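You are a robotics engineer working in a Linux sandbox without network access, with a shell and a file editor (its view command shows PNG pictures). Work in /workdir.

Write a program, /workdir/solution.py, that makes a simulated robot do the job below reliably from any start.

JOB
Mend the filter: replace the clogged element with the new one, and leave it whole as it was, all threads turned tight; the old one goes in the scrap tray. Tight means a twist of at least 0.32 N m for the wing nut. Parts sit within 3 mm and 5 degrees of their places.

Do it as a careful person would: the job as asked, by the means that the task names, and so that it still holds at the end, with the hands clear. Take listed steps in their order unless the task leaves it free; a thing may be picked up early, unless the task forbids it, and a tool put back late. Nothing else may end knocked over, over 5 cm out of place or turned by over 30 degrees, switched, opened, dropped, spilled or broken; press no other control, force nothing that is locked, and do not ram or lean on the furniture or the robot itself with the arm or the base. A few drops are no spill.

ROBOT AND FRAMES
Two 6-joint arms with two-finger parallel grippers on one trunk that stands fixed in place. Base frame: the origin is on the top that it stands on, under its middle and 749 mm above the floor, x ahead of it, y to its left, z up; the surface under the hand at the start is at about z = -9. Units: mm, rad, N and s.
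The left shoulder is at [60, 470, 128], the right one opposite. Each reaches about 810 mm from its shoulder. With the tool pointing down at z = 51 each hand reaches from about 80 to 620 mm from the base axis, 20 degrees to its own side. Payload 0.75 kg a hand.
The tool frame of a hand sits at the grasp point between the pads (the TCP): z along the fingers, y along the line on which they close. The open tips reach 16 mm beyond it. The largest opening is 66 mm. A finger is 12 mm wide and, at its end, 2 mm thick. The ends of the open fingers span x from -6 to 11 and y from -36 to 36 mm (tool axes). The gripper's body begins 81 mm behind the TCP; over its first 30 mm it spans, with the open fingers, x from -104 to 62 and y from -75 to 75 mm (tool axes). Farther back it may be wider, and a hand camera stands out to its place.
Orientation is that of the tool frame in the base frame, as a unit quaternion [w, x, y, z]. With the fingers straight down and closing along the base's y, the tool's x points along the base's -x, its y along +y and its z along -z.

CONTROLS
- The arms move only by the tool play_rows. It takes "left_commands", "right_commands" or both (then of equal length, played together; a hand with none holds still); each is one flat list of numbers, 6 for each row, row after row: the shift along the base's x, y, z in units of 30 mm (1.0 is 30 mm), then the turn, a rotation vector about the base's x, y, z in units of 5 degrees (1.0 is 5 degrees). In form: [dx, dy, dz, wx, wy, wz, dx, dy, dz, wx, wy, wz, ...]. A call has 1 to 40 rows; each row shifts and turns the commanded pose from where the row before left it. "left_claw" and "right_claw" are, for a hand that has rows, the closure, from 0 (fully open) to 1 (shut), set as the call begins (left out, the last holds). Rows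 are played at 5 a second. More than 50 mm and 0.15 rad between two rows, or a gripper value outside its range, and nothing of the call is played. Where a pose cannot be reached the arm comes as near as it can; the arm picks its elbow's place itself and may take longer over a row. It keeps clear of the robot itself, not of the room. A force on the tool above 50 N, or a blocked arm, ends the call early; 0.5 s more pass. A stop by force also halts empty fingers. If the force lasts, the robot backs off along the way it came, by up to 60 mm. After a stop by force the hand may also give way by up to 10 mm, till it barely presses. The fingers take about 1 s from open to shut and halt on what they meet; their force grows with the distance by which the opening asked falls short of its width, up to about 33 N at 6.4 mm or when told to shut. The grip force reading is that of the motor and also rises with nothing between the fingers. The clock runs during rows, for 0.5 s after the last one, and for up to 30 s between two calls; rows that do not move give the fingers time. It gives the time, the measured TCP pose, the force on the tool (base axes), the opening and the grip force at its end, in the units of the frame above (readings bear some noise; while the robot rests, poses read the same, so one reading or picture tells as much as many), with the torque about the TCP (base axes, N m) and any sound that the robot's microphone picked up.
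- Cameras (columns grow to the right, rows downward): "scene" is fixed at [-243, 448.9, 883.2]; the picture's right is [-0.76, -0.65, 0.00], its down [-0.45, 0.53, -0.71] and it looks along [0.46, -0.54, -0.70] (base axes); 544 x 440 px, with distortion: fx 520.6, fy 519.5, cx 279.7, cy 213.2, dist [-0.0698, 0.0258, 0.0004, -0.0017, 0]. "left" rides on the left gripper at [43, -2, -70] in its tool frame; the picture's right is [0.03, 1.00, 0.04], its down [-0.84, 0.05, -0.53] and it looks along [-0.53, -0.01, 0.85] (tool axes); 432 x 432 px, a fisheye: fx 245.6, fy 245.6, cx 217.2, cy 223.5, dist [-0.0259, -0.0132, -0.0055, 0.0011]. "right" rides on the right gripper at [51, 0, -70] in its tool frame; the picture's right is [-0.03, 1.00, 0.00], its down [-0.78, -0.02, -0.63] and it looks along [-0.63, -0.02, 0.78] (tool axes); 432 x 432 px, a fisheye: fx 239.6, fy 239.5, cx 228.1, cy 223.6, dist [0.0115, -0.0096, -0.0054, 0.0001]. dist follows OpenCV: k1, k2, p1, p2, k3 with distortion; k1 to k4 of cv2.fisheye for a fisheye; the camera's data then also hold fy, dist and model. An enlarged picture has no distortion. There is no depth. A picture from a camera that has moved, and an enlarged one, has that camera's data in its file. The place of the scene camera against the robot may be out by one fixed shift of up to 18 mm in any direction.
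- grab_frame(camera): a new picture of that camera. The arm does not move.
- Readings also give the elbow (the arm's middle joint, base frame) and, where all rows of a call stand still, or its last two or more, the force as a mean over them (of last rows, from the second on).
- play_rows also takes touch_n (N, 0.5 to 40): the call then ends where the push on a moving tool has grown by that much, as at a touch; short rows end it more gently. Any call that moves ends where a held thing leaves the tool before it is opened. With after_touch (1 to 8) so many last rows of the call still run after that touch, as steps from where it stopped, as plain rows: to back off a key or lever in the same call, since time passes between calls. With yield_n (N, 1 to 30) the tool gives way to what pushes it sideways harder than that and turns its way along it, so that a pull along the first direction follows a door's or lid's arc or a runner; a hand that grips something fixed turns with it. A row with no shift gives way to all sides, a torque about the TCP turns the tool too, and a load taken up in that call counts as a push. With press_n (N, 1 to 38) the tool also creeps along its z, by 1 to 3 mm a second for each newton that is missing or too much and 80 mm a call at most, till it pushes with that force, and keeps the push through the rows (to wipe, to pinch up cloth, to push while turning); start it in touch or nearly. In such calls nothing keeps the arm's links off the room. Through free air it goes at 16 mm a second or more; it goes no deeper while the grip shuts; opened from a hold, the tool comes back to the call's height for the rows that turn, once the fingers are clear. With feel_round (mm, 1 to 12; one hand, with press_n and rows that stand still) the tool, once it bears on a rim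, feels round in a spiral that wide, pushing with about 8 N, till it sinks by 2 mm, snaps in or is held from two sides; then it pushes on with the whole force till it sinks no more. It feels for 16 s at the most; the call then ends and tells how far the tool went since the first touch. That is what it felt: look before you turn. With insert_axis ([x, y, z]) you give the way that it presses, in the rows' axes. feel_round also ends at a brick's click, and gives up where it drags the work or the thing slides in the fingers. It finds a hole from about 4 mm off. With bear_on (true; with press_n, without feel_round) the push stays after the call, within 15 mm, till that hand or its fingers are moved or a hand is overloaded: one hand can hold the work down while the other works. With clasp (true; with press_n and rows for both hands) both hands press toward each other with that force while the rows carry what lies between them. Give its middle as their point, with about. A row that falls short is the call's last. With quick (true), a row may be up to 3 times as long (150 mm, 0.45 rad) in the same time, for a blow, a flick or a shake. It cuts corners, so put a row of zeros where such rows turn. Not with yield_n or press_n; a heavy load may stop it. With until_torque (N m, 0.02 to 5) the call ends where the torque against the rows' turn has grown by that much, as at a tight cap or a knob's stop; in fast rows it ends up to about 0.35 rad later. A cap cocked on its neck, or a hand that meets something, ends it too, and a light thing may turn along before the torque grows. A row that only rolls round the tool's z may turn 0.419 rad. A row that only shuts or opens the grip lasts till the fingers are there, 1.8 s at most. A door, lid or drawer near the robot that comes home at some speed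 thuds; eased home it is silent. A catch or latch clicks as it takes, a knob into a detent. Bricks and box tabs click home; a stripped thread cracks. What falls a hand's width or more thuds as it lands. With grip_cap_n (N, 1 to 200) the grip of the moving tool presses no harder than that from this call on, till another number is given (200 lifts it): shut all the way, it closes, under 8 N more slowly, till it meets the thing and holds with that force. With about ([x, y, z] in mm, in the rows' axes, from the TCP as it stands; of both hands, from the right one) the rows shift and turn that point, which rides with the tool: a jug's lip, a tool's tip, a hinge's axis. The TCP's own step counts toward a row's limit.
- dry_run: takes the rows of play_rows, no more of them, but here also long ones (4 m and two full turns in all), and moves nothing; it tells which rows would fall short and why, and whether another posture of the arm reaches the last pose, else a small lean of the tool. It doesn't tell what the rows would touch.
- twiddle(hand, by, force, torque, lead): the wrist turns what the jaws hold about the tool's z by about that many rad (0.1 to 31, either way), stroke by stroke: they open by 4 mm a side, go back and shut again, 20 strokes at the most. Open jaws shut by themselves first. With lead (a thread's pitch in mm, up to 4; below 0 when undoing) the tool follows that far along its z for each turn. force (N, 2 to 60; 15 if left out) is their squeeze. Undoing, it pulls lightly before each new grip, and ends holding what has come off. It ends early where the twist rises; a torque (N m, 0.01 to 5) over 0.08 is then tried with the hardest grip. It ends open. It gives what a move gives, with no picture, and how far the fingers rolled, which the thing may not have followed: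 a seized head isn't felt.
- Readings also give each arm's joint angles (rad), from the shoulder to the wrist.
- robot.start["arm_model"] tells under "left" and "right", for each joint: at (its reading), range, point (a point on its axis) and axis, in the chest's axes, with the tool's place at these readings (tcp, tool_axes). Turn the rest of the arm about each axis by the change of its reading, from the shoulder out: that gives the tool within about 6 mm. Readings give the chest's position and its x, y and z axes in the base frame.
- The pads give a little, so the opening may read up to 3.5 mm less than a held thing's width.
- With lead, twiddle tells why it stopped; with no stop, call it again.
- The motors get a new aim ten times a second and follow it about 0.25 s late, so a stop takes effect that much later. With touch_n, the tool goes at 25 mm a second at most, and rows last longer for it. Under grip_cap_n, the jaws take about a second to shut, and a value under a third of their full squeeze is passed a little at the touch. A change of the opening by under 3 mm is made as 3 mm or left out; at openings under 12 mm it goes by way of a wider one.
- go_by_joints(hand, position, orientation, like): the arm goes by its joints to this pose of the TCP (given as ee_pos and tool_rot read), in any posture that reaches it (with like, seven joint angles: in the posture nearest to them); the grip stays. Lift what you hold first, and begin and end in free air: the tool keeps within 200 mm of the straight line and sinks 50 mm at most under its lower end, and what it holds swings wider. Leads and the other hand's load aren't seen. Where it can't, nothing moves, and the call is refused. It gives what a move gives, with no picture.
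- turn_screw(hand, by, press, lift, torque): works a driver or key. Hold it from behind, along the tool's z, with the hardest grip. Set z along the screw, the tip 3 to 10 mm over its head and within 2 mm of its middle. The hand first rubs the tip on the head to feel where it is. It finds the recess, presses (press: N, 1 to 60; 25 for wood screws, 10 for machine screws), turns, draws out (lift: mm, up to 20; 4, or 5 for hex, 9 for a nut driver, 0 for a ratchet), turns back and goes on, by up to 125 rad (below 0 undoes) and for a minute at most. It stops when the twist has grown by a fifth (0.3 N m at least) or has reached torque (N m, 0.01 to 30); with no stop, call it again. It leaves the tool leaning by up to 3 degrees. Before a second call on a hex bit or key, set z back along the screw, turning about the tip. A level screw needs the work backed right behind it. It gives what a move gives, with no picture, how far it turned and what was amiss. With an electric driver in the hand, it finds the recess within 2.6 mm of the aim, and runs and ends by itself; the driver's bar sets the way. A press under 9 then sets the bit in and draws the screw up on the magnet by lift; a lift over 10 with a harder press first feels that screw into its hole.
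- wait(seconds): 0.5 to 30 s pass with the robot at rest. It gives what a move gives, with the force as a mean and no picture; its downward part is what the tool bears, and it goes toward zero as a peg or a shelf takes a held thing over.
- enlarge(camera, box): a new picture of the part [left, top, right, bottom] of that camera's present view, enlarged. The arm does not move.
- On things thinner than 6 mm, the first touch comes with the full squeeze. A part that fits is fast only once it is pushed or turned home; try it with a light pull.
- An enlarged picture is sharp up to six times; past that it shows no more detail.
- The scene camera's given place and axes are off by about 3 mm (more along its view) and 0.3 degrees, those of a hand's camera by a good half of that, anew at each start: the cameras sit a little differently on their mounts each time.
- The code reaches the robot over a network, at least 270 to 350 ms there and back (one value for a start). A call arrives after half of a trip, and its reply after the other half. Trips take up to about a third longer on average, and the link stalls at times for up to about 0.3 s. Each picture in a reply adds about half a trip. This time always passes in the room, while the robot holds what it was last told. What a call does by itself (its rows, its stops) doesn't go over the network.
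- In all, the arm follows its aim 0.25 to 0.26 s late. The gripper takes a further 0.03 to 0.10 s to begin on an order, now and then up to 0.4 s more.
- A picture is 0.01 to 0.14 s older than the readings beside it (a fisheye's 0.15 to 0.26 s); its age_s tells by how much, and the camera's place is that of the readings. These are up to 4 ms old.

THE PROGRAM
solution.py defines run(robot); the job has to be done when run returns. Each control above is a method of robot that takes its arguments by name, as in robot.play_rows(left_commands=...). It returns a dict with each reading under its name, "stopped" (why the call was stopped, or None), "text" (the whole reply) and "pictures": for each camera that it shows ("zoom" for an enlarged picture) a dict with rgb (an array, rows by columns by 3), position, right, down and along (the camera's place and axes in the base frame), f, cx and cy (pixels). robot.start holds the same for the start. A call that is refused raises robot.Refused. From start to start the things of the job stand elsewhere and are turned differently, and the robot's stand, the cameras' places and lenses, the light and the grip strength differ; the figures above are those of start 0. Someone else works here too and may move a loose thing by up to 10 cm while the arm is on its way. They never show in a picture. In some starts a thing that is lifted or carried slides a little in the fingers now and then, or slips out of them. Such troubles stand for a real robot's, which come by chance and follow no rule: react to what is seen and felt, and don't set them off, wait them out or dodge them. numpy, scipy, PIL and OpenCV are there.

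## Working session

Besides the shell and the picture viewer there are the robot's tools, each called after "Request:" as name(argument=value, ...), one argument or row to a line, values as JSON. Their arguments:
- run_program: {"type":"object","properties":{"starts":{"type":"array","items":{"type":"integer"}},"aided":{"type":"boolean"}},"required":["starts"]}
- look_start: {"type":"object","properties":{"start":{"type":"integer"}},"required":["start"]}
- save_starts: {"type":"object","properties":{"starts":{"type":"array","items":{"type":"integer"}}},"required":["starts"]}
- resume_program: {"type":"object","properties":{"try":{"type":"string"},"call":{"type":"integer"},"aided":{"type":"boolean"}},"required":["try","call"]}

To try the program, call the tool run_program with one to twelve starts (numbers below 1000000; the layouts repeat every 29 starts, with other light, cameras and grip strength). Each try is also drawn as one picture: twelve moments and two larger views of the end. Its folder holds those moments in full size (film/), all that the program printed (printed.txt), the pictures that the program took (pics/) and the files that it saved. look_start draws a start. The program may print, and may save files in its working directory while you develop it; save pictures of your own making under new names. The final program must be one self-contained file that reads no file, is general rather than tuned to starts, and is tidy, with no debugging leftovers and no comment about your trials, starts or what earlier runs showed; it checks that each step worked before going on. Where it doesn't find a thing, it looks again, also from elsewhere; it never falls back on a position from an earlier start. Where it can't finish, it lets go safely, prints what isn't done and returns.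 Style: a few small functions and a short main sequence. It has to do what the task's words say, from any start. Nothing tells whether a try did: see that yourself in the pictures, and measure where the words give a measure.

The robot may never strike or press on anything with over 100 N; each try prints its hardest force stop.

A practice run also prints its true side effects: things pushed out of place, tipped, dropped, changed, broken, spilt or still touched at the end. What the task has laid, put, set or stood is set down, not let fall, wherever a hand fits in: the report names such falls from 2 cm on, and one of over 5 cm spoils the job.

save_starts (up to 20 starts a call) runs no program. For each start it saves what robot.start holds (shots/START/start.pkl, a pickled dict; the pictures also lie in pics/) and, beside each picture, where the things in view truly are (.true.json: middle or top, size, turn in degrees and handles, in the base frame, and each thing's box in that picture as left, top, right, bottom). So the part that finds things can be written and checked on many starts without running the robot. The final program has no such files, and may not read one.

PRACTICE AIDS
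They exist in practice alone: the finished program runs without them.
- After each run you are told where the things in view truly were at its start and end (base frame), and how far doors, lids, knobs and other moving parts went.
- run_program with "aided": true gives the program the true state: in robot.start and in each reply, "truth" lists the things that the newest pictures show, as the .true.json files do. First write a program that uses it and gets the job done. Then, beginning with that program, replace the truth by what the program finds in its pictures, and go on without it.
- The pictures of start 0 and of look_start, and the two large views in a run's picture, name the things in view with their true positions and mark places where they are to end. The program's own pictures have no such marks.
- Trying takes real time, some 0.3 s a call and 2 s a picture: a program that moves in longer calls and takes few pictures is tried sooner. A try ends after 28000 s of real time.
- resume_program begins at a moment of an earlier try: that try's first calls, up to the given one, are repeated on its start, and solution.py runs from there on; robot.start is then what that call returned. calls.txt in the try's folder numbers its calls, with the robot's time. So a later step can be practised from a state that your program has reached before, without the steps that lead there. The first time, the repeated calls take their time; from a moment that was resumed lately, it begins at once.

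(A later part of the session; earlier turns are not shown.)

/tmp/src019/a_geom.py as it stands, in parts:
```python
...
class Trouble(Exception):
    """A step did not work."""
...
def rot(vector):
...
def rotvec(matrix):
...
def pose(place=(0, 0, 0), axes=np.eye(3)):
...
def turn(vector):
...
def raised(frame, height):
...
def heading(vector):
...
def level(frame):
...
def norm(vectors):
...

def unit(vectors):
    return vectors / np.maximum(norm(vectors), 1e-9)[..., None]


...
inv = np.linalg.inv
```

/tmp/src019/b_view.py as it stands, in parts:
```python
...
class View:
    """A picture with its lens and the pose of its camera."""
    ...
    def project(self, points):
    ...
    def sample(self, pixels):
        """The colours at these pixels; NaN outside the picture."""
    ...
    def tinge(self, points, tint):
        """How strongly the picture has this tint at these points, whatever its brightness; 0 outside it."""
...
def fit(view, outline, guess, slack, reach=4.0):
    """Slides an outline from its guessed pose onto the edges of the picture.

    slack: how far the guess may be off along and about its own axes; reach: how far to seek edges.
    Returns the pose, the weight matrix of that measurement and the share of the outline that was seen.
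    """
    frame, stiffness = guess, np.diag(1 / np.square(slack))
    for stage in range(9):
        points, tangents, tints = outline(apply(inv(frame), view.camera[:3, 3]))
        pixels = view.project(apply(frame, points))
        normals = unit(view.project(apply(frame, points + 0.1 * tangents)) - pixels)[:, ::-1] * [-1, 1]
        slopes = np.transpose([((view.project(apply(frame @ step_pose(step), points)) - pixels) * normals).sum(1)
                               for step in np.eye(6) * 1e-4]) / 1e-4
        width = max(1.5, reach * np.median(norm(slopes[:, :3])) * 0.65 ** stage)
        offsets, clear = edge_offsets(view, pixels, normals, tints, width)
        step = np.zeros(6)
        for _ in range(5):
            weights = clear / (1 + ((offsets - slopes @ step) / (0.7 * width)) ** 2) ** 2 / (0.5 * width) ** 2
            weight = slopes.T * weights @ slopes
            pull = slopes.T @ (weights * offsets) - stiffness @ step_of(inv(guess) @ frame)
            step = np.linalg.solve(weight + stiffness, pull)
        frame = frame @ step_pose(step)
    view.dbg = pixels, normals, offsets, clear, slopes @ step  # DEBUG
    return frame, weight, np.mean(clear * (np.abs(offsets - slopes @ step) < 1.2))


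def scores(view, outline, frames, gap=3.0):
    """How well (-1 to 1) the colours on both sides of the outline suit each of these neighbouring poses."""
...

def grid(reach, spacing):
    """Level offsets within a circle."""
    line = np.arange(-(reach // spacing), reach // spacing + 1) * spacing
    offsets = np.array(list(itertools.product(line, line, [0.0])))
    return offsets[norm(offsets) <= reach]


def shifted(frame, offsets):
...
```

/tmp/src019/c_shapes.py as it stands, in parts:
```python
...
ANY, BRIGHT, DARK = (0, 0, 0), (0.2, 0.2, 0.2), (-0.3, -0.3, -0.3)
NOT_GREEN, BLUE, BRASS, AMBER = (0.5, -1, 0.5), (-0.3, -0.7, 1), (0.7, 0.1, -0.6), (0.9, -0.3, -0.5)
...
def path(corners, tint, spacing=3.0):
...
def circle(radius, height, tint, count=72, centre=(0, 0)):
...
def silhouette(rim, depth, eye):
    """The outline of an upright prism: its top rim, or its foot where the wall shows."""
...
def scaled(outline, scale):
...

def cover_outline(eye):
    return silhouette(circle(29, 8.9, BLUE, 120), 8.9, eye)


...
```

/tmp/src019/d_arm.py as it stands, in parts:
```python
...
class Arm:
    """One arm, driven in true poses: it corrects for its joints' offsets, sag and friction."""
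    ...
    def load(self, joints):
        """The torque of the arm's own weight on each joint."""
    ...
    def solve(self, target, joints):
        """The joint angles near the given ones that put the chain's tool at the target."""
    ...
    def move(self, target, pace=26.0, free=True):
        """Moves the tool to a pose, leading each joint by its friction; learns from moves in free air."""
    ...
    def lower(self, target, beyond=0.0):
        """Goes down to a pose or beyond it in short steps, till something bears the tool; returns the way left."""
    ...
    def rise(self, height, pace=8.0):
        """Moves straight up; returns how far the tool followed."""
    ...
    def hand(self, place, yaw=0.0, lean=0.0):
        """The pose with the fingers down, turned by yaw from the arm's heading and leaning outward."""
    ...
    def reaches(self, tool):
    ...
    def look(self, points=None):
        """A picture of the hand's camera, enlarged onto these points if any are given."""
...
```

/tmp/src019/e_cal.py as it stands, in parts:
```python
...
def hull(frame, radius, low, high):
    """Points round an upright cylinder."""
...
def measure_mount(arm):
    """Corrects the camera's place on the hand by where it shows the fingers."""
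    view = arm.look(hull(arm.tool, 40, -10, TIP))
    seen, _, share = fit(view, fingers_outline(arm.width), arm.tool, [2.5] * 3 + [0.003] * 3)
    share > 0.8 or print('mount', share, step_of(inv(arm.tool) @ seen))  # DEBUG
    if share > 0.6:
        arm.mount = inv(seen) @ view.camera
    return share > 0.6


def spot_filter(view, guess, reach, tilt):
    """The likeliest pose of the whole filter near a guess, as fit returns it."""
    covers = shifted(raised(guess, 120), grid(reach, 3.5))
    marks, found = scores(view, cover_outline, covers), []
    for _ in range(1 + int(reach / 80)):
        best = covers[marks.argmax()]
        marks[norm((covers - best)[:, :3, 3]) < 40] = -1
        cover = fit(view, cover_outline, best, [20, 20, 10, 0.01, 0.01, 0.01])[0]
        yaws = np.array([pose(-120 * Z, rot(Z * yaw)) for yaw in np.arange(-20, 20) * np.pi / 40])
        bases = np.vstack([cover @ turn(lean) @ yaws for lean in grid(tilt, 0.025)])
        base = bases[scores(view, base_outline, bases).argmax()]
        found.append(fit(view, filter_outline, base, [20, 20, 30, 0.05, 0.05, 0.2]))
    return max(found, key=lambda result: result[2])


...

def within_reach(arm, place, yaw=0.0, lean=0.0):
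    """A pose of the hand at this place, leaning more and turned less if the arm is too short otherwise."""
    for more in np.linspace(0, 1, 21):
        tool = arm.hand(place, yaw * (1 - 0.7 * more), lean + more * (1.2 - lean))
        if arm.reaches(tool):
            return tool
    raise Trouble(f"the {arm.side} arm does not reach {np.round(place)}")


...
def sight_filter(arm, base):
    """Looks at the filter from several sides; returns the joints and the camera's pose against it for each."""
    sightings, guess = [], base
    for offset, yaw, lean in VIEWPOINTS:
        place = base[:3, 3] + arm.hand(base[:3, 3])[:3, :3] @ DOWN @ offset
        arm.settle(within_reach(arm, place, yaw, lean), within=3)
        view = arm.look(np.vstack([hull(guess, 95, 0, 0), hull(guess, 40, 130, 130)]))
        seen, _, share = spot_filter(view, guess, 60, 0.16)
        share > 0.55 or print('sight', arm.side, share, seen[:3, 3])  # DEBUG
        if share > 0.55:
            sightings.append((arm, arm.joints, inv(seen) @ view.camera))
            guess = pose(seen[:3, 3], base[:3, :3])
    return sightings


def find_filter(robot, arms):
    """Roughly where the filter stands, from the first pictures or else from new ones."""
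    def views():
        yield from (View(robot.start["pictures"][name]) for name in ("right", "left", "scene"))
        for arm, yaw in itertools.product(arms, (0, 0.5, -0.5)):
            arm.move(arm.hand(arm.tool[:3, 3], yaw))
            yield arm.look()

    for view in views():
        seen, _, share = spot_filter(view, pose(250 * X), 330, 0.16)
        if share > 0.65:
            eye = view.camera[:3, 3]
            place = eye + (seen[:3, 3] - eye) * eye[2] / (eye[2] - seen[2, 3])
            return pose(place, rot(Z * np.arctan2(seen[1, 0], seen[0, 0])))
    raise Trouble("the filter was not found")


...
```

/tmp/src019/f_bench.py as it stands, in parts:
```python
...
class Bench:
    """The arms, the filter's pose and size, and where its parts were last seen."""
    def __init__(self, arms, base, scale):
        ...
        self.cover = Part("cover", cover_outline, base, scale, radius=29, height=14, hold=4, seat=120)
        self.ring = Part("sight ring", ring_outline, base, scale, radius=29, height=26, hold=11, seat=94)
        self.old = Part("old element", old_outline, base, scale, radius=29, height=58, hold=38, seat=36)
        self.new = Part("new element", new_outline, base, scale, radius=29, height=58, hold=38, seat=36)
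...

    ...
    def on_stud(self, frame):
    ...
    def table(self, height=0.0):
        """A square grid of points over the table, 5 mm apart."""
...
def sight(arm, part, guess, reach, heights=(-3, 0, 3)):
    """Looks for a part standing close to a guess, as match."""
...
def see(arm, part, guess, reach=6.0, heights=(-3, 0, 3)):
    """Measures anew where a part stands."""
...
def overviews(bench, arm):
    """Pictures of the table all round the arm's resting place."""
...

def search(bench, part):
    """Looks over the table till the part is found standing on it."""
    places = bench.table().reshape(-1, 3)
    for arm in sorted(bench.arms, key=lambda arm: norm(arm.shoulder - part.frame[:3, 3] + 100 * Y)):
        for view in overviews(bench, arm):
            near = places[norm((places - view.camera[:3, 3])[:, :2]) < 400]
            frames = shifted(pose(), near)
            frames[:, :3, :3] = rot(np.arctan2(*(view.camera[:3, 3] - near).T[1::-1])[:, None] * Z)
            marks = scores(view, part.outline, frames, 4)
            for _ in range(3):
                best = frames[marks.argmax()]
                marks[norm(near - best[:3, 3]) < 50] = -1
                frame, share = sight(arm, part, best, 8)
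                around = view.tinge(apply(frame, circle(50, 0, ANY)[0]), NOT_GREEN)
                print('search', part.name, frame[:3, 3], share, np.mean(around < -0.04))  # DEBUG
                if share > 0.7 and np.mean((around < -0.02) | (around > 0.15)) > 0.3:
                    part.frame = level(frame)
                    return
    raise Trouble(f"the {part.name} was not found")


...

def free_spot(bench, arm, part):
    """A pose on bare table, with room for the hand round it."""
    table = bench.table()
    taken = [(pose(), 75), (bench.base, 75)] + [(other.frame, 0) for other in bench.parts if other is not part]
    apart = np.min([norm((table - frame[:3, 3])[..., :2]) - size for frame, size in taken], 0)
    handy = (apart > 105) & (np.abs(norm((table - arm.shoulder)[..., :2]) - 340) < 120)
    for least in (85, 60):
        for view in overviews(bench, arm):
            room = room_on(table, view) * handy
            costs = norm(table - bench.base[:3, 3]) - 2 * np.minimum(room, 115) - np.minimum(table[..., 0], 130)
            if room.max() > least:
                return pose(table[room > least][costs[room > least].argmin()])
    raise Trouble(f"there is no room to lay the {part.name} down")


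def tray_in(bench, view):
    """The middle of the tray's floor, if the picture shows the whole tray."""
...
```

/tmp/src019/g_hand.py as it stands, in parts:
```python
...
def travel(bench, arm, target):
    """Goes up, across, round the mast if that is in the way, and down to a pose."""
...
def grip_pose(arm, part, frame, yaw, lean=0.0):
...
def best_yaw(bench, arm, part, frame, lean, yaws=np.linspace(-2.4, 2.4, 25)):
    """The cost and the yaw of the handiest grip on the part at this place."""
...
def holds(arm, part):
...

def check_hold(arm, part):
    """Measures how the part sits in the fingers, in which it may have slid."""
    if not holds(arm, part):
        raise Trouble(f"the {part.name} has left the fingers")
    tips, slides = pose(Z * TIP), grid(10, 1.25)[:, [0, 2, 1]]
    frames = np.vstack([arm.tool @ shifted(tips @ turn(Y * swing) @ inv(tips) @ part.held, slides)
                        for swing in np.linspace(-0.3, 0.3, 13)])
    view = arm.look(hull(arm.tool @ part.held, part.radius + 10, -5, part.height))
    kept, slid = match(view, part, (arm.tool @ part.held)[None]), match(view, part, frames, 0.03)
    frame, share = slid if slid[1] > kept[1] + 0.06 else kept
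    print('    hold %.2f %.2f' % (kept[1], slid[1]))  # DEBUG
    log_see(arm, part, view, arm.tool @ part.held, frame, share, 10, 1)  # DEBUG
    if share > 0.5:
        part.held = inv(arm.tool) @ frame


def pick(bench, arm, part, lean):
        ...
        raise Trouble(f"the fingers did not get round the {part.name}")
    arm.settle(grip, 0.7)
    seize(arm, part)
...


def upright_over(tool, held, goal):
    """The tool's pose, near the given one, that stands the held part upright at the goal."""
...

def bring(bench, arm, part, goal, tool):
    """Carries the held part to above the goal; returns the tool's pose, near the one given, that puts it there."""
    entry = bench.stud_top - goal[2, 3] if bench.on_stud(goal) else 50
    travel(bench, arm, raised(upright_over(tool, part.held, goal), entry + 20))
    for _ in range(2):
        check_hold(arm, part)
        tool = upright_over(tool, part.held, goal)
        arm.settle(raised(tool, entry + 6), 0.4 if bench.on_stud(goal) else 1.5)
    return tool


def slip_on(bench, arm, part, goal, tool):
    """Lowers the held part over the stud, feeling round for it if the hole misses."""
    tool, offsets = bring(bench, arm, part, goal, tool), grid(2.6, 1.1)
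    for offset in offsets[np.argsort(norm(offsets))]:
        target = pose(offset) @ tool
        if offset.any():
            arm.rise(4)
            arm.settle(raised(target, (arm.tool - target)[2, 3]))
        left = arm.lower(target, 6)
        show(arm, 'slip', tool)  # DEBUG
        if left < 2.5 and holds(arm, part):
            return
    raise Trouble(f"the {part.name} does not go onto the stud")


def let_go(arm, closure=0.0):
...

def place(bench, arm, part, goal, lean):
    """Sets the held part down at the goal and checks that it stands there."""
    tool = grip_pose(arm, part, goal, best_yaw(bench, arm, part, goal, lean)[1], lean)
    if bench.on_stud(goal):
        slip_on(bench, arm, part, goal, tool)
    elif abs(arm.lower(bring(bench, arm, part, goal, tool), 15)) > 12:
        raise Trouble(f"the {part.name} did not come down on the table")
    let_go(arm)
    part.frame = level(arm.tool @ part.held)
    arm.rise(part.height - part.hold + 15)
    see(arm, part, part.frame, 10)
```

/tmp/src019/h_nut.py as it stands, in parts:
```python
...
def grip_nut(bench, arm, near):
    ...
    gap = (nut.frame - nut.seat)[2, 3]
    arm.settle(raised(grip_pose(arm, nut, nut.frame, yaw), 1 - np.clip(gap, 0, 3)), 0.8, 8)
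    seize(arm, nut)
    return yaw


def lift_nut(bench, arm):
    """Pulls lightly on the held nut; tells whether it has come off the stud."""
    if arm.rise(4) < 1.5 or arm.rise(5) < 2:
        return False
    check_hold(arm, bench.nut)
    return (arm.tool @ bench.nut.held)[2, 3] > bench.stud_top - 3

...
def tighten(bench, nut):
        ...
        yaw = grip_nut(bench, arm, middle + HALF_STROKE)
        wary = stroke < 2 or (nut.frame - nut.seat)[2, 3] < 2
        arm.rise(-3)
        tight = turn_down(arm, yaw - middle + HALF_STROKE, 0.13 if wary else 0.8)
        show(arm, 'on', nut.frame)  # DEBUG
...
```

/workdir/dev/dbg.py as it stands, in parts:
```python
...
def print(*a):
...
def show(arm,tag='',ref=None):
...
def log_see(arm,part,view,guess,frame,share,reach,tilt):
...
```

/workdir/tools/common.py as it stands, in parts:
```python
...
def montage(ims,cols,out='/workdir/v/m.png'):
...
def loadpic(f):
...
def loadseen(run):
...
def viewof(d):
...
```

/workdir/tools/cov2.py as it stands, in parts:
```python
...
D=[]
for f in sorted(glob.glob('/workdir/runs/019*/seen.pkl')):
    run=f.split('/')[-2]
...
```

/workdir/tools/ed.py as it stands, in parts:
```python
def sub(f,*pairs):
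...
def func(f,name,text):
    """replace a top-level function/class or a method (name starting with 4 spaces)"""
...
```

```bash
cd /workdir && cat > /tmp/e1.py <<'E'
import sys;sys.path.insert(0,'/workdir/tools')
from ed import *
sub('src/b_view.py','''def grid(reach, spacing):''','''def likeliest(view, outline, frames, count, apart, gap=3.0):
    """So many of the poses that score best, no two of them close together."""
    marks = scores(view, outline, frames, gap)
    for _ in range(min(count, len(frames))):
        best = frames[marks.argmax()]
        marks[norm((frames - best)[:, :3, 3]) < apart] = -1
        yield best


def clearest(fits):
    return max(fits, key=lambda result: result[1])


def grid(reach, spacing):''',
'''    Returns the pose, the weight matrix of that measurement and the share of the outline that was seen.''','''    Returns the pose and the share of the outline that shows there.''',
'''    return frame, weight, np.mean''','''    return frame, np.mean''',
'''            weight = slopes.T * weights @ slopes
''','',
'''np.linalg.solve(weight + stiffness, pull)''','''np.linalg.solve(slopes.T * weights @ slopes + stiffness, pull)''')
sub('src/c_shapes.py','''def cover_outline(eye):
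    return silhouette(circle(29, 8.9, BLUE, 120), 8.9, eye)
''','''def cover_rim(eye):
    return silhouette(circle(29, 8.9, BLUE, 120), 8.9, eye)


def cover_outline(eye):
    """The hole's mouth, high on the dome, tells an upright cover from an overturned one."""
    return np.hstack([cover_rim(eye), circle(5.1, 13, DARK, 120)])
''')
func('src/e_cal.py','spot_filter','''
def spot_filter(view, guess, reach):
    """The likeliest pose of the whole filter near a guess, as fit returns it."""
    yaws, found = np.array([pose(-120 * Z, rot(Z * yaw)) for yaw in np.arange(-20, 20) * np.pi / 40]), []
    for cover in likeliest(view, cover_rim, shifted(raised(guess, 120), grid(reach, 3.5)), 1 + reach // 80, 40):
        cover = fit(view, cover_rim, cover, [20, 20, 10, 0.01, 0.01, 0.01])[0]
        bases = np.vstack([cover @ turn(lean) @ yaws for lean in grid(0.16, 0.025)])
        base = bases[scores(view, base_outline, bases).argmax()]
        found.append(fit(view, filter_outline, base, [20, 20, 30, 0.05, 0.05, 0.2]))
    return clearest(found)
''')
sub('src/e_cal.py','seen, _, share = fit(view, fingers','seen, share = fit(view, fingers',
'seen, _, share = spot_filter(view, guess, 60, 0.16)','seen, share = spot_filter(view, guess, 60)',
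'seen, _, share = spot_filter(view, pose(250 * X), 330, 0.16)','seen, share = spot_filter(view, pose(250 * X), 330)')
func('src/f_bench.py','match','''
def match(view, part, frames):
    """The likeliest pose of a part, at or near one of these, and the share of its outline that shows there."""
    return clearest(fit(view, part.outline, guess, [2, 2, 2, 0.01, 0.01, 0.2], 1.5)
                    for guess in likeliest(view, part.outline, frames, 4, 2.8, 1.5))
''')
E
python3 /tmp/e1.py; cd tools; cat > rematch.py <<'E'
from common import *
import time,multiprocessing as mp
OUT={'w':nut_outline,'c':cover_outline,'s':ring_outline,'o':old_outline,'n':new_outline}
class P: pass
def redo(d):
    part=P();part.outline=scaled(OUT[d['name'][0]],d['scale']);v=viewof(d)
    if d['tilt']:
        held=inv(d['tool'])@d['guess']
        kept=match(v,part,d['guess'][None]);slid=match(v,part,d['tool']@shifted(held,grid(10,1.25)[:,[0,2,1]]))
        return slid if slid[1]>kept[1]+.06 else kept
    reach=d['reach']
    frames=shifted(d['guess'],np.vstack([grid(reach,max(reach/8,1))+Z*z for z in (-3,0,3)]))
    if d['name'][0]=='w': frames=np.vstack([frames@turn(Z*yaw) for yaw in np.arange(-12,13)*np.pi/24])
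    return match(v,part,frames)
def one(run):
    out=[]
    for i,d in enumerate(loadseen(run)):
        if d['name'][0] in sys.argv[2] and (d['name'][0]!='w' or d['tilt'] or i%4==0):
            f,s=redo(d);out.append((run,i,d['name'],d['tilt'],norm((d['frame']-d['seat'])[:2,3])<25,d['share'],s,(f-d['frame'])[:3,3],np.degrees(f[:2,2])))
    return out
if __name__=='__main__':
    runs=[f.split('/')[-2] for f in sorted(glob.glob(f'/workdir/runs/{sys.argv[1]}*/seen.pkl'))]
    R=sum(mp.Pool(2).map(one,runs),[])
    import collections
    G=collections.defaultdict(list)
    for r in R: G[r[2],r[3],r[4]].append(r)
    for k,v in sorted(G.items()): print(k[0],'held' if k[1] else '    ','stud ' if k[2] else 'table',len(v),'old',np.percentile([r[5] for r in v],[0,5,25,50]),'new',np.percentile([r[6] for r in v],[0,5,25,50]),'shift',np.percentile([norm(r[7]) for r in v],[50,95]))
    for r in R:
        if norm(r[7])>1.2 or r[6]<float(sys.argv[3]): print(r[0],r[1],r[2],r[3],'%.2f %.2f'%r[5:7],r[7],r[8])
E
export OMP_NUM_THREADS=1 OPENBLAS_NUM_THREADS=1; time python3 rematch.py 019 wcson .62
```

```text
cover      table 39 old [0.77 0.8  0.86 0.93] new [0.55 0.59 0.93 0.96] shift [0.04 0.37]
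cover      stud  37 old [0.07 0.9  0.96 0.97] new [0.32 0.61 0.76 0.8 ] shift [0.04 0.15]
cover held table 24 old [0.84 0.88 0.93 0.94] new [0.8  0.81 0.84 0.86] shift [0.09 0.14]
cover held stud  24 old [0.82 0.85 0.9  0.93] new [0.57 0.61 0.83 0.85] shift [0.11 0.28]
new element      table 42 old [0.01 0.9  0.94 0.95] new [0.01 0.91 0.94 0.95] shift [0.   0.47]
new element      stud  14 old [0.22 0.23 0.83 0.85] new [0.23 0.24 0.83 0.85] shift [0.01 1.84]
new element held stud  24 old [0.78 0.8  0.88 0.9 ] new [0.78 0.8  0.88 0.9 ] shift [0. 0.]
old element      table 12 old [0.56 0.66 0.91 0.94] new [0.92 0.93 0.94 0.95] shift [0.   3.26]
old element      stud  33 old [0.5  0.69 0.83 0.86] new [0.79 0.81 0.85 0.86] shift [0.   1.61]
old element held table 24 old [0.59 0.62 0.86 0.9 ] new [0.83 0.84 0.88 0.9 ] shift [0.  3.7]
sight ring      table 36 old [0.85 0.87 0.9  0.94] new [0.85 0.87 0.9  0.94] shift [0.   0.01]
sight ring      stud  36 old [0.67 0.7  0.76 0.78] new [0.67 0.7  0.76 0.78] shift [0.01 0.02]
sight ring held table 24 old [0.76 0.78 0.88 0.9 ] new [0.76 0.78 0.88 0.9 ] shift [0. 0.]
sight ring held stud  24 old [0.56 0.6  0.71 0.77] new [0.56 0.6  0.71 0.77] shift [0. 0.]
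wing nut      table 14 old [0.81 0.81 0.87 0.9 ] new [0.81 0.81 0.88 0.91] shift [0.12 0.32]
wing nut      stud  76 old [0.71 0.77 0.83 0.86] new [0.71 0.77 0.84 0.86] shift [0.04 0.13]
wing nut held table 24 old [0.48 0.55 0.64 0.67] new [0.48 0.55 0.64 0.67] shift [0. 0.]
wing nut held stud  36 old [0.6  0.65 0.74 0.78] new [0.6  0.65 0.74 0.78] shift [0. 0.]
019_start0 32 new element 0 0.80 0.81 [ 0.81  1.27 -0.43] [-0.4  -0.65]
019_start10 33 old element 0 0.73 0.94 [-1.46  2.14  0.88] [ 0.2  -0.13]
019_start2 0 new element 0 0.94 0.95 [ 2.02  1.42 -2.21] [-0.45  0.02]
019_start2 32 old element 0 0.55 0.86 [0.19 3.67 2.5 ] [ 0.32 -0.11]
019_start2 33 old element 1 0.59 0.90 [-2.82  2.54  1.24] [-0.42  0.23]
019_start2 34 old element 1 0.61 0.89 [-2.82  2.33  1.44] [ 1.48 -1.31]
019_start2 43 sight ring 1 0.60 0.60 [0. 0. 0.] [-0.31  0.11]
019_start2 48 cover 0 0.07 0.32 [ 3.66  0.3  -6.79] [-0.17  0.53]
019_start2 49 cover 0 0.96 0.55 [ 0.46 -2.43 -3.25] [-0.24  0.51]
019_start2 50 cover 0 0.85 0.59 [-0.02 -0.72  0.65] [ 0.03 -4.15]
019_start2 51 cover 0 0.94 0.60 [ 0.   -0.04  0.3 ] [0.06 0.61]
019_start2 52 cover 1 0.91 0.59 [-0.03 -0.    0.14] [-0.42 -0.26]
019_start2 53 cover 1 0.96 0.57 [-0.03 -0.02  0.26] [0.01 0.4 ]
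019_start2 54 cover 0 0.94 0.51 [-0.   -0.01  0.07] [-0.09  0.1 ]
019_start4 10 wing nut 1 0.48 0.48 [0. 0. 0.] [0.25 0.17]
019_start4 11 wing nut 1 0.54 0.54 [0. 0. 0.] [0.47 0.91]
019_start4 24 old element 0 0.50 0.87 [1.2  3.02 2.35] [-0.03 -0.11]
019_start4 25 old element 1 0.65 0.92 [-0.16  2.2   0.95] [0.07 0.06]
019_start4 35 sight ring 1 0.61 0.61 [0. 0. 0.] [0.16 0.02]
019_start4 36 sight ring 1 0.56 0.56 [0. 0. 0.] [-0.08  0.26]
019_start4 45 wing nut 1 0.61 0.61 [0. 0. 0.] [ 0.44 -0.47]
019_start7 32 old element 0 0.56 0.95 [0.08 0.44 3.87] [ 0.13 -0.11]
019_start7 34 new element 0 0.02 0.03 [ 4.12  3.86 -5.37] [-0.06  0.01]
019_start7 35 new element 0 0.24 0.25 [ 0.03  0.04 -0.68] [0.35 0.61]
019_start8 51 wing nut 1 0.60 0.60 [ 0. -0. -0.] [0.09 0.3 ]
019_start9 30 new element 0 0.01 0.01 [0. 0. 0.] [0.12 0.1 ]
019_start9 31 new element 0 0.22 0.23 [-0.11 -0.07  2.35] [-0.56  0.15]
real	0m45.836s
user	1m28.446s
sys	0m1.398s
```

```bash
cd /workdir && cat > /tmp/e2.py <<'E'
import sys;sys.path.insert(0,'/workdir/tools')
from ed import *
func('src/d_arm.py','    settle','''
    def settle(self, target, across=0.5, height=1.0, pace=26.0):
        """Moves to a pose in free air and corrects till the tool is about that close to it."""
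        for leeway in np.linspace(1, 2, 12):
            miss = norm((target - self.tool)[:3, 3] / [across, across, height])
            swing = norm(rotvec(target[:3, :3] @ self.tool[:3, :3].T))
            if max(miss, 50 * swing / across) < leeway:
                return
            self.move(target, pace)
''')
func('src/e_cal.py','within_reach','''
def viewpoint(arm, place, yaw=0.0, lean=0.0):
    """A pose of the hand at this place; if the arm is too short, one farther back that leans toward the same view."""
    outward = unit((place - arm.shoulder) * [1, 1, 0])
    for more in np.linspace(0, 0.9, 31):
        tool = arm.hand(place - outward * 130 * more, yaw * (1 - 0.7 * more), lean + more)
        if arm.reaches(tool):
            return tool
    raise Trouble(f"the {arm.side} arm does not reach {np.round(place)}")
''')
sub('src/e_cal.py','arm.settle(within_reach(arm, place, yaw, lean), within=3)','arm.settle(viewpoint(arm, place, yaw, lean), 3, 6)')
sub('src/i_main.py','within_reach(','viewpoint(')
sub('src/f_bench.py','hold=4,','hold=2,','hold=11,','hold=5,',
'"old element", old_outline, base, scale, radius=29, height=58, hold=38','"old element", old_outline, base, scale, radius=29, height=58, hold=34',
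'height=58, hold=38','height=58, hold=34')
func('src/f_bench.py','search','''
def search(bench, part):
    """Looks over the table till the part is found upright on it, and a look from higher up bears that out."""
    places = bench.table().reshape(-1, 3)
    for arm in sorted(bench.arms, key=lambda arm: norm(arm.shoulder - part.frame[:3, 3] + 100 * Y)):
        for view in overviews(bench, arm):
            sights = view.camera[:3, 3] - places
            frames = shifted(pose(), places)
            frames[:, :3, :3] = rot(heading(sights.T)[:, None] * Z)
            guesses = likeliest(view, part.outline, frames[norm(sights[:, :2]) < 400], 3, 50, 4)
            frame, share = clearest(sight(arm, part, guess, 8) for guess in guesses)
            print('search', part.name, frame[:3, 3], share)  # DEBUG
            if share > 0.7:
                arm.move(raised(arm.tool, 60))
                if sight(arm, part, level(frame), 6)[1] > 0.7:
                    part.frame = level(frame)
                    return
    raise Trouble(f"the {part.name} was not found upright")
''')
func('src/g_hand.py','check_hold','''
def check_hold(arm, part):
    """Measures how the part sits in the fingers, in which it may have slid; returns its pose."""
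    if not holds(arm, part):
        raise Trouble(f"the {part.name} has left the fingers")
    view = arm.look(hull(arm.tool @ part.held, part.radius + 10, -5, part.height))
    kept = match(view, part, (arm.tool @ part.held)[None])
    slid = match(view, part, arm.tool @ shifted(part.held, grid(12, 1.2)[:, [0, 2, 1]]))
    frame, share = slid if slid[1] > kept[1] + 0.05 else kept
    log_see(arm, part, view, arm.tool @ part.held, frame, share, 10, 1)  # DEBUG
    if share > 0.45:
        part.held = inv(arm.tool) @ frame
    return arm.tool @ part.held
''')
sub('src/g_hand.py','arm.settle(grip, 0.7)','arm.settle(grip, 0.9, 0.8)')
func('src/g_hand.py','bring','''
def bring(bench, arm, part, goal, tool):
    """Carries the held part to above the goal; returns the tool's pose, near the one given, that puts it there."""
    entry, within = (bench.stud_top - goal[2, 3], 0.4) if bench.on_stud(goal) else (50, 1.5)
    travel(bench, arm, raised(upright_over(tool, part.held, goal), entry + 20))
    check_hold(arm, part)
    tool = upright_over(tool, part.held, goal)
    arm.settle(raised(tool, entry + 7), within, 3 * within)
    return tool
''')
func('src/g_hand.py','slip_on','''
def slip_on(bench, arm, part, goal, tool):
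    """Lowers the held part over the stud, feeling round for it if the hole misses."""
    offsets = grid(2.6, 1.1)
    for offset in offsets[np.argsort(norm(offsets))]:
        target = pose(offset) @ upright_over(tool, part.held, goal)
        if offset.any():
            arm.rise(4)
            arm.settle(raised(target, (arm.tool - target)[2, 3]))
        arm.lower(target, 6)
        show(arm, 'slip', tool)  # DEBUG
        if check_hold(arm, part)[2, 3] < min(goal[2, 3] + 6, bench.stud_top - 3.5):
            return
    raise Trouble(f"the {part.name} does not go onto the stud")
''')
func('src/g_hand.py','place','''
def place(bench, arm, part, goal, lean):
    """Sets the held part down at the goal and checks that it stands there."""
    yaw = best_yaw(bench, arm, part, goal, lean)[1]
    tool = bring(bench, arm, part, goal, grip_pose(arm, part, goal, yaw, lean))
    if bench.on_stud(goal):
        slip_on(bench, arm, part, goal, tool)
    elif abs(arm.lower(tool, 15)) > 12:
        raise Trouble(f"the {part.name} did not come down on the table")
    let_go(arm)
    part.frame = level(arm.tool @ part.held)
    arm.rise(part.height - part.hold + 15)
    see(arm, part, part.frame, 10)
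''')
sub('src/h_nut.py','''    if arm.rise(4) < 1.5 or arm.rise(5) < 2:
        return False
    check_hold(arm, bench.nut)
    return (arm.tool @ bench.nut.held)[2, 3] > bench.stud_top - 3''','''    return arm.rise(4) > 1.5 and arm.rise(5) > 2 and check_hold(arm, bench.nut)[2, 3] > bench.stud_top - 3''',
'1 - np.clip(gap, 0, 3)), 0.8, 8)','1 - np.clip(gap, 0, 3)), 0.8, 1.6, 8)',
'''        wary = stroke < 2 or (nut.frame - nut.seat)[2, 3] < 2
''','''        wary = stroke < 2 or (nut.frame - nut.seat)[2, 3] < 1.8
''','0.13 if wary else 0.8','0.16 if wary else 0.65')
E
python3 /tmp/e2.py; cd tools; cat room.py; cat sum.py
```

```text
from common import *
class R: pass
ims=[]
for s in range(40):
    rb=R();rb.start=pickle.load(open(f'/workdir/shots/{s}/start.pkl','rb'))
    for c in('left',):
        a=Arm(rb,c);v=View(rb.start['pictures'][c],a.gains);b=Bench([],pose([250,0,-5]),1);t=b.table();r=room_on(t,v)
        im=np.nan_to_num(v.sample(v.project(t)));im[r==0]*=[1,.4,.4];im[r>85]*=[.6,.6,1.6];ims.append(np.clip(im,0,255).astype(np.uint8)[:,90:])
montage(ims,8)
import json,pickle,glob
import numpy as np
for s in range(40):
    th={}
    for c in ['scene','right','left']:
        for t in json.load(open(f'shots/{s}/pics/000_{c}.true.json'))['things']: th[t['name']]=t
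    d=pickle.load(open(f'shots/{s}/start.pkl','rb'))
    g=lambda n:[int(x) for x in th[n].get('centre',th[n].get('top'))[:2]] if n in th else None
    w=th['wing nut'];c=th['filter cover']
    print(s,'F',g('filter cover'),'N',g('new element'),'T',g('scrap tray'),'L',g('leaflet'),th.get('leaflet',{}).get('yaw'),'D',c['size'][0],'z',th['new element']['foot_top_z'][0],'gap',w['foot_top_z'][0]-c['foot_top_z'][1],'sh',d['arm_model']['right']['point'][1][:2],d['chest position'][2],'R',np.round(d['right_ee_pos']), 'dT',int(np.hypot(*(np.array(g('scrap tray'))-d['arm_model']['right']['point'][1][:2]))))
```

```bash
cd /workdir && cat > /tmp/e3.py <<'E'
import sys;sys.path.insert(0,'/workdir/tools')
from ed import *
func('src/f_bench.py','room_on','''
def bare_in(view, table):
    """The points of the table at which the picture shows plain green."""
    shades = ndimage.median_filter(np.log(np.nan_to_num(view.sample(view.project(table))) + 20), (3, 3, 1))
    plain = ndimage.morphological_gradient(shades, (3, 3, 1)).max(-1) < 0.2
    return plain & (ndimage.median_filter(view.tinge(table, NOT_GREEN), 7) < -0.015)
''')
func('src/f_bench.py','free_spot','''
def free_spot(bench, arm, part):
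    """A pose on bare table, apart from the other parts and with room for the hand round it."""
    table = bench.table()
    apart = np.min([across(table, other.frame[:3, 3]) for other in bench.parts if other is not part], 0)
    handy, bare = (apart > 110) & (np.abs(across(table, arm.shoulder) - 335) < 125), apart < 50
    for view in overviews(bench, arm):
        bare |= bare_in(view, table)
        room = handy * np.minimum(ndimage.distance_transform_edt(np.pad(bare, 1), 5)[1:-1, 1:-1], 130)
        if room.max() > 110:
            break
    print('room', room.max())  # DEBUG
    if room.max() < 65:
        raise Trouble(f"there is no room to lay the {part.name} down")
    return pose(table.reshape(-1, 3)[np.argmax(20 * room - across(table, bench.base[:3, 3]))])
''')
sub('src/a_geom.py','''def unit(''','''def across(points, point):
    """Level distances."""
    return norm((points - point)[..., :2])


def unit(''')
sub('src/d_arm.py','''target, across=0.5, height=1.0''','''target, within=0.5, height=1.0''','[across, across, height]','[within, within, height]','swing / across','swing / within')
E
python3 /tmp/e3.py; cd tools; cat > room.py <<'E'
from common import *
import builtins
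class R: pass
Arm.hold_still=lambda s:None
def truth(s):
    th={}
    for c in ['scene','right','left']:
        for t in json.load(open(f'/workdir/shots/{s}/pics/000_{c}.true.json'))['things']: th[t['name']]=t
    return th
if __name__=='__main__':
  ims=[]
  for run in sorted(glob.glob('/workdir/runs/019*')):
    s=int(run.split('start')[-1]);rb=R();rb.start=pickle.load(open(f'/workdir/shots/{s}/start.pkl','rb'))
    arms=[Arm(rb,c) for c in('left','right')];d=loadseen(run.split('/')[-1])[0]
    b=Bench(arms,raised(d['seat'],-36*d['scale']),d['scale']);b.new.frame=level(d['frame']);a=b.arms[0]
    f=sorted(glob.glob(run+'/pics/*_right.png'))[1];v=View(loadpic(f),a.gains);v.camera=d['camera']
    overviews=lambda *x:[v]
    t=b.table();im=np.nan_to_num(v.sample(v.project(t)));im[~bare_in(v,t)]*=[1,.4,.4];im=np.clip(im,0,255).astype(np.uint8).copy()
    im=cv2.resize(im,None,fx=2,fy=2)
    for p in(b.nut,b.cover,b.ring):
        p.frame=free_spot(b,arms[1],p);x,y=p.frame[:2,3];cv2.circle(im,(int((y+700)/2.5),int((x+100)/2.5)),12,(0,0,255),2)
    cv2.putText(im,str(s),(4,14),0,.5,(255,255,0),1);ims.append(im[:,:400])
  montage(ims,4)
E
python3 room.py | tr '\n' ' ' | sed 's/\.[0-9]*//g'
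```

```text
Traceback (most recent call last):
  File "/workdir/tools/room.py", line 21, in <module>
    p.frame=free_spot(b,arms[1],p);x,y=p.frame[:2,3];cv2.circle(im,(int((y+700)/2.5),int((x+100)/2.5)),12,(0,0,255),2)
            ~~~~~~~~~^^^^^^^^^^^^^
  File "/workdir/src/f_bench.py", line 113, in free_spot
    for view in overviews(bench, arm):
                ~~~~~~~~~^^^^^^^^^^^^
  File "/workdir/src/f_bench.py", line 76, in overviews
    take_turn(bench, arm)
    ~~~~~~~~~^^^^^^^^^^^^
  File "/workdir/src/g_hand.py", line 45, in take_turn
    travel(bench, other, other.hand(other.home))
    ~~~~~~^^^^^^^^^^^^^^^^^^^^^^^^^^^^^^^^^^^^^^
  File "/workdir/src/g_hand.py", line 37, in travel
    arm.move(end)
    ~~~~~~~~^^^^^
  File "/workdir/src/d_arm.py", line 123, in move
    self.play(aims + aims[-1:] * 2)
    ~~~~~~~~~^^^^^^^^^^^^^^^^^^^^^^
  File "/workdir/src/d_arm.py", line 87, in play
    poses, rows = [self.chain(aim)[0] for aim in [self.aim, *aims]], []
                                                  ^^^^^^^^
AttributeError: 'Arm' object has no attribute 'aim'
```

View /workdir/v/m.png

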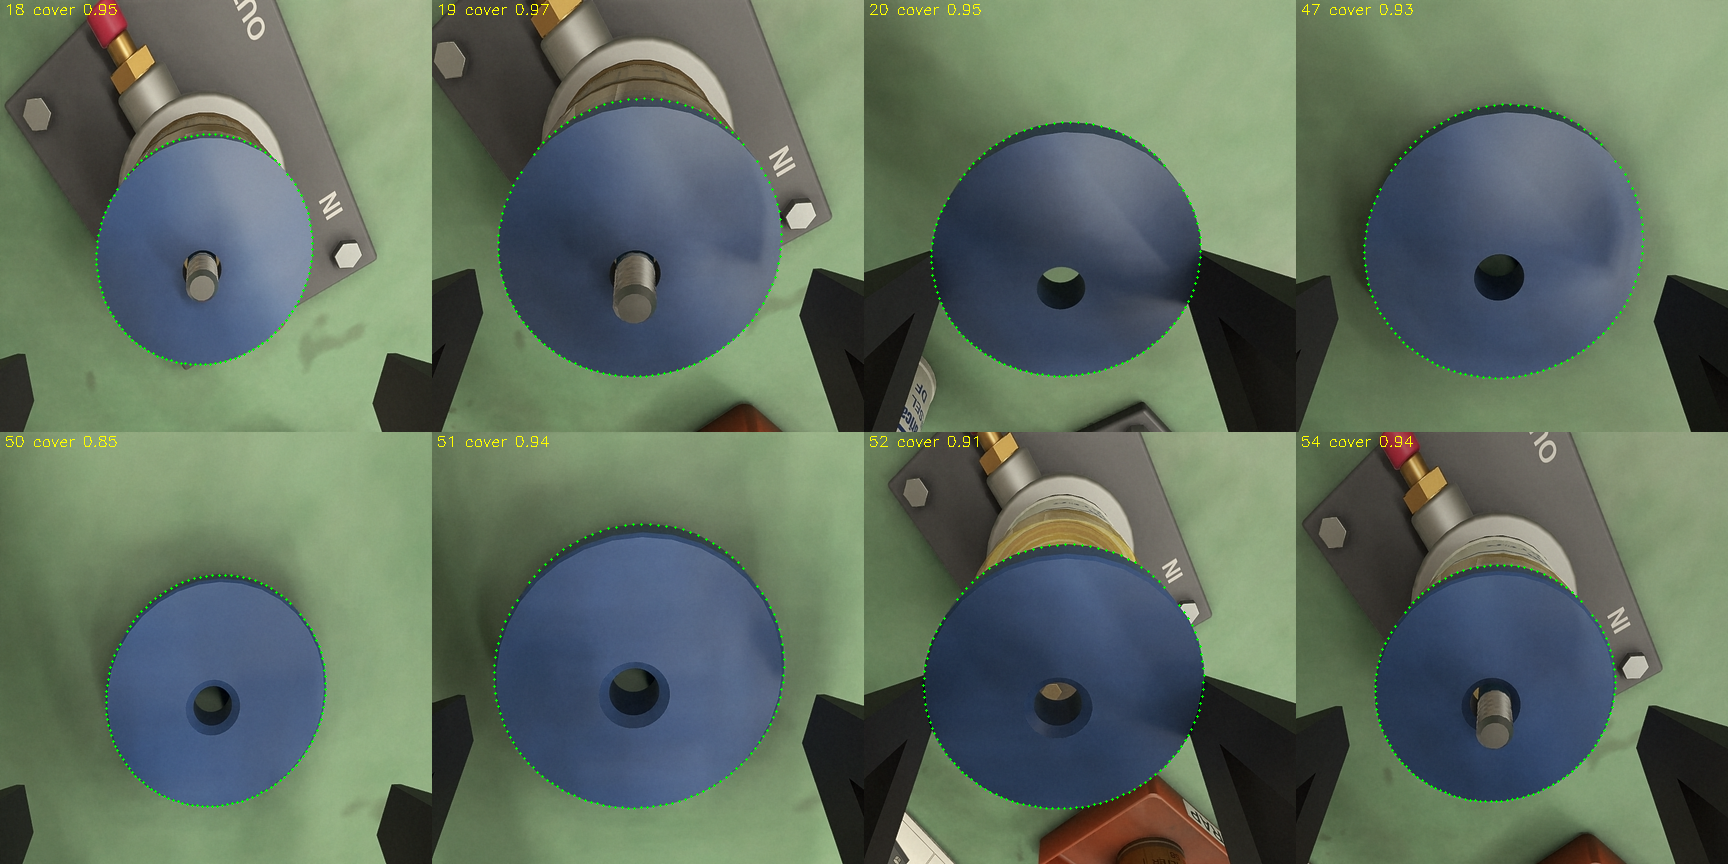

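```bash
cd /workdir/tools && sed -i 's/^import builtins/import common/; s/    overviews=lambda/    common.overviews=lambda/' room.py && python3 room.py | tr '\n' ' ' | sed 's/\.[0-9]*//g'
```

```text
room 130 room 130 room 130 room 130 room 130 room 130 room 130 room 130 room 105 room 130 room 130 room 110 room 130 room 130 room 130 room 130 room 130 room 130 room 130 room 130 room 130 room 130 room 130 room 130 room 130 room 130 room 130 room 130 room 130 room 112 room 130 room 130 room 130 room 130 room 130 room 130 
```

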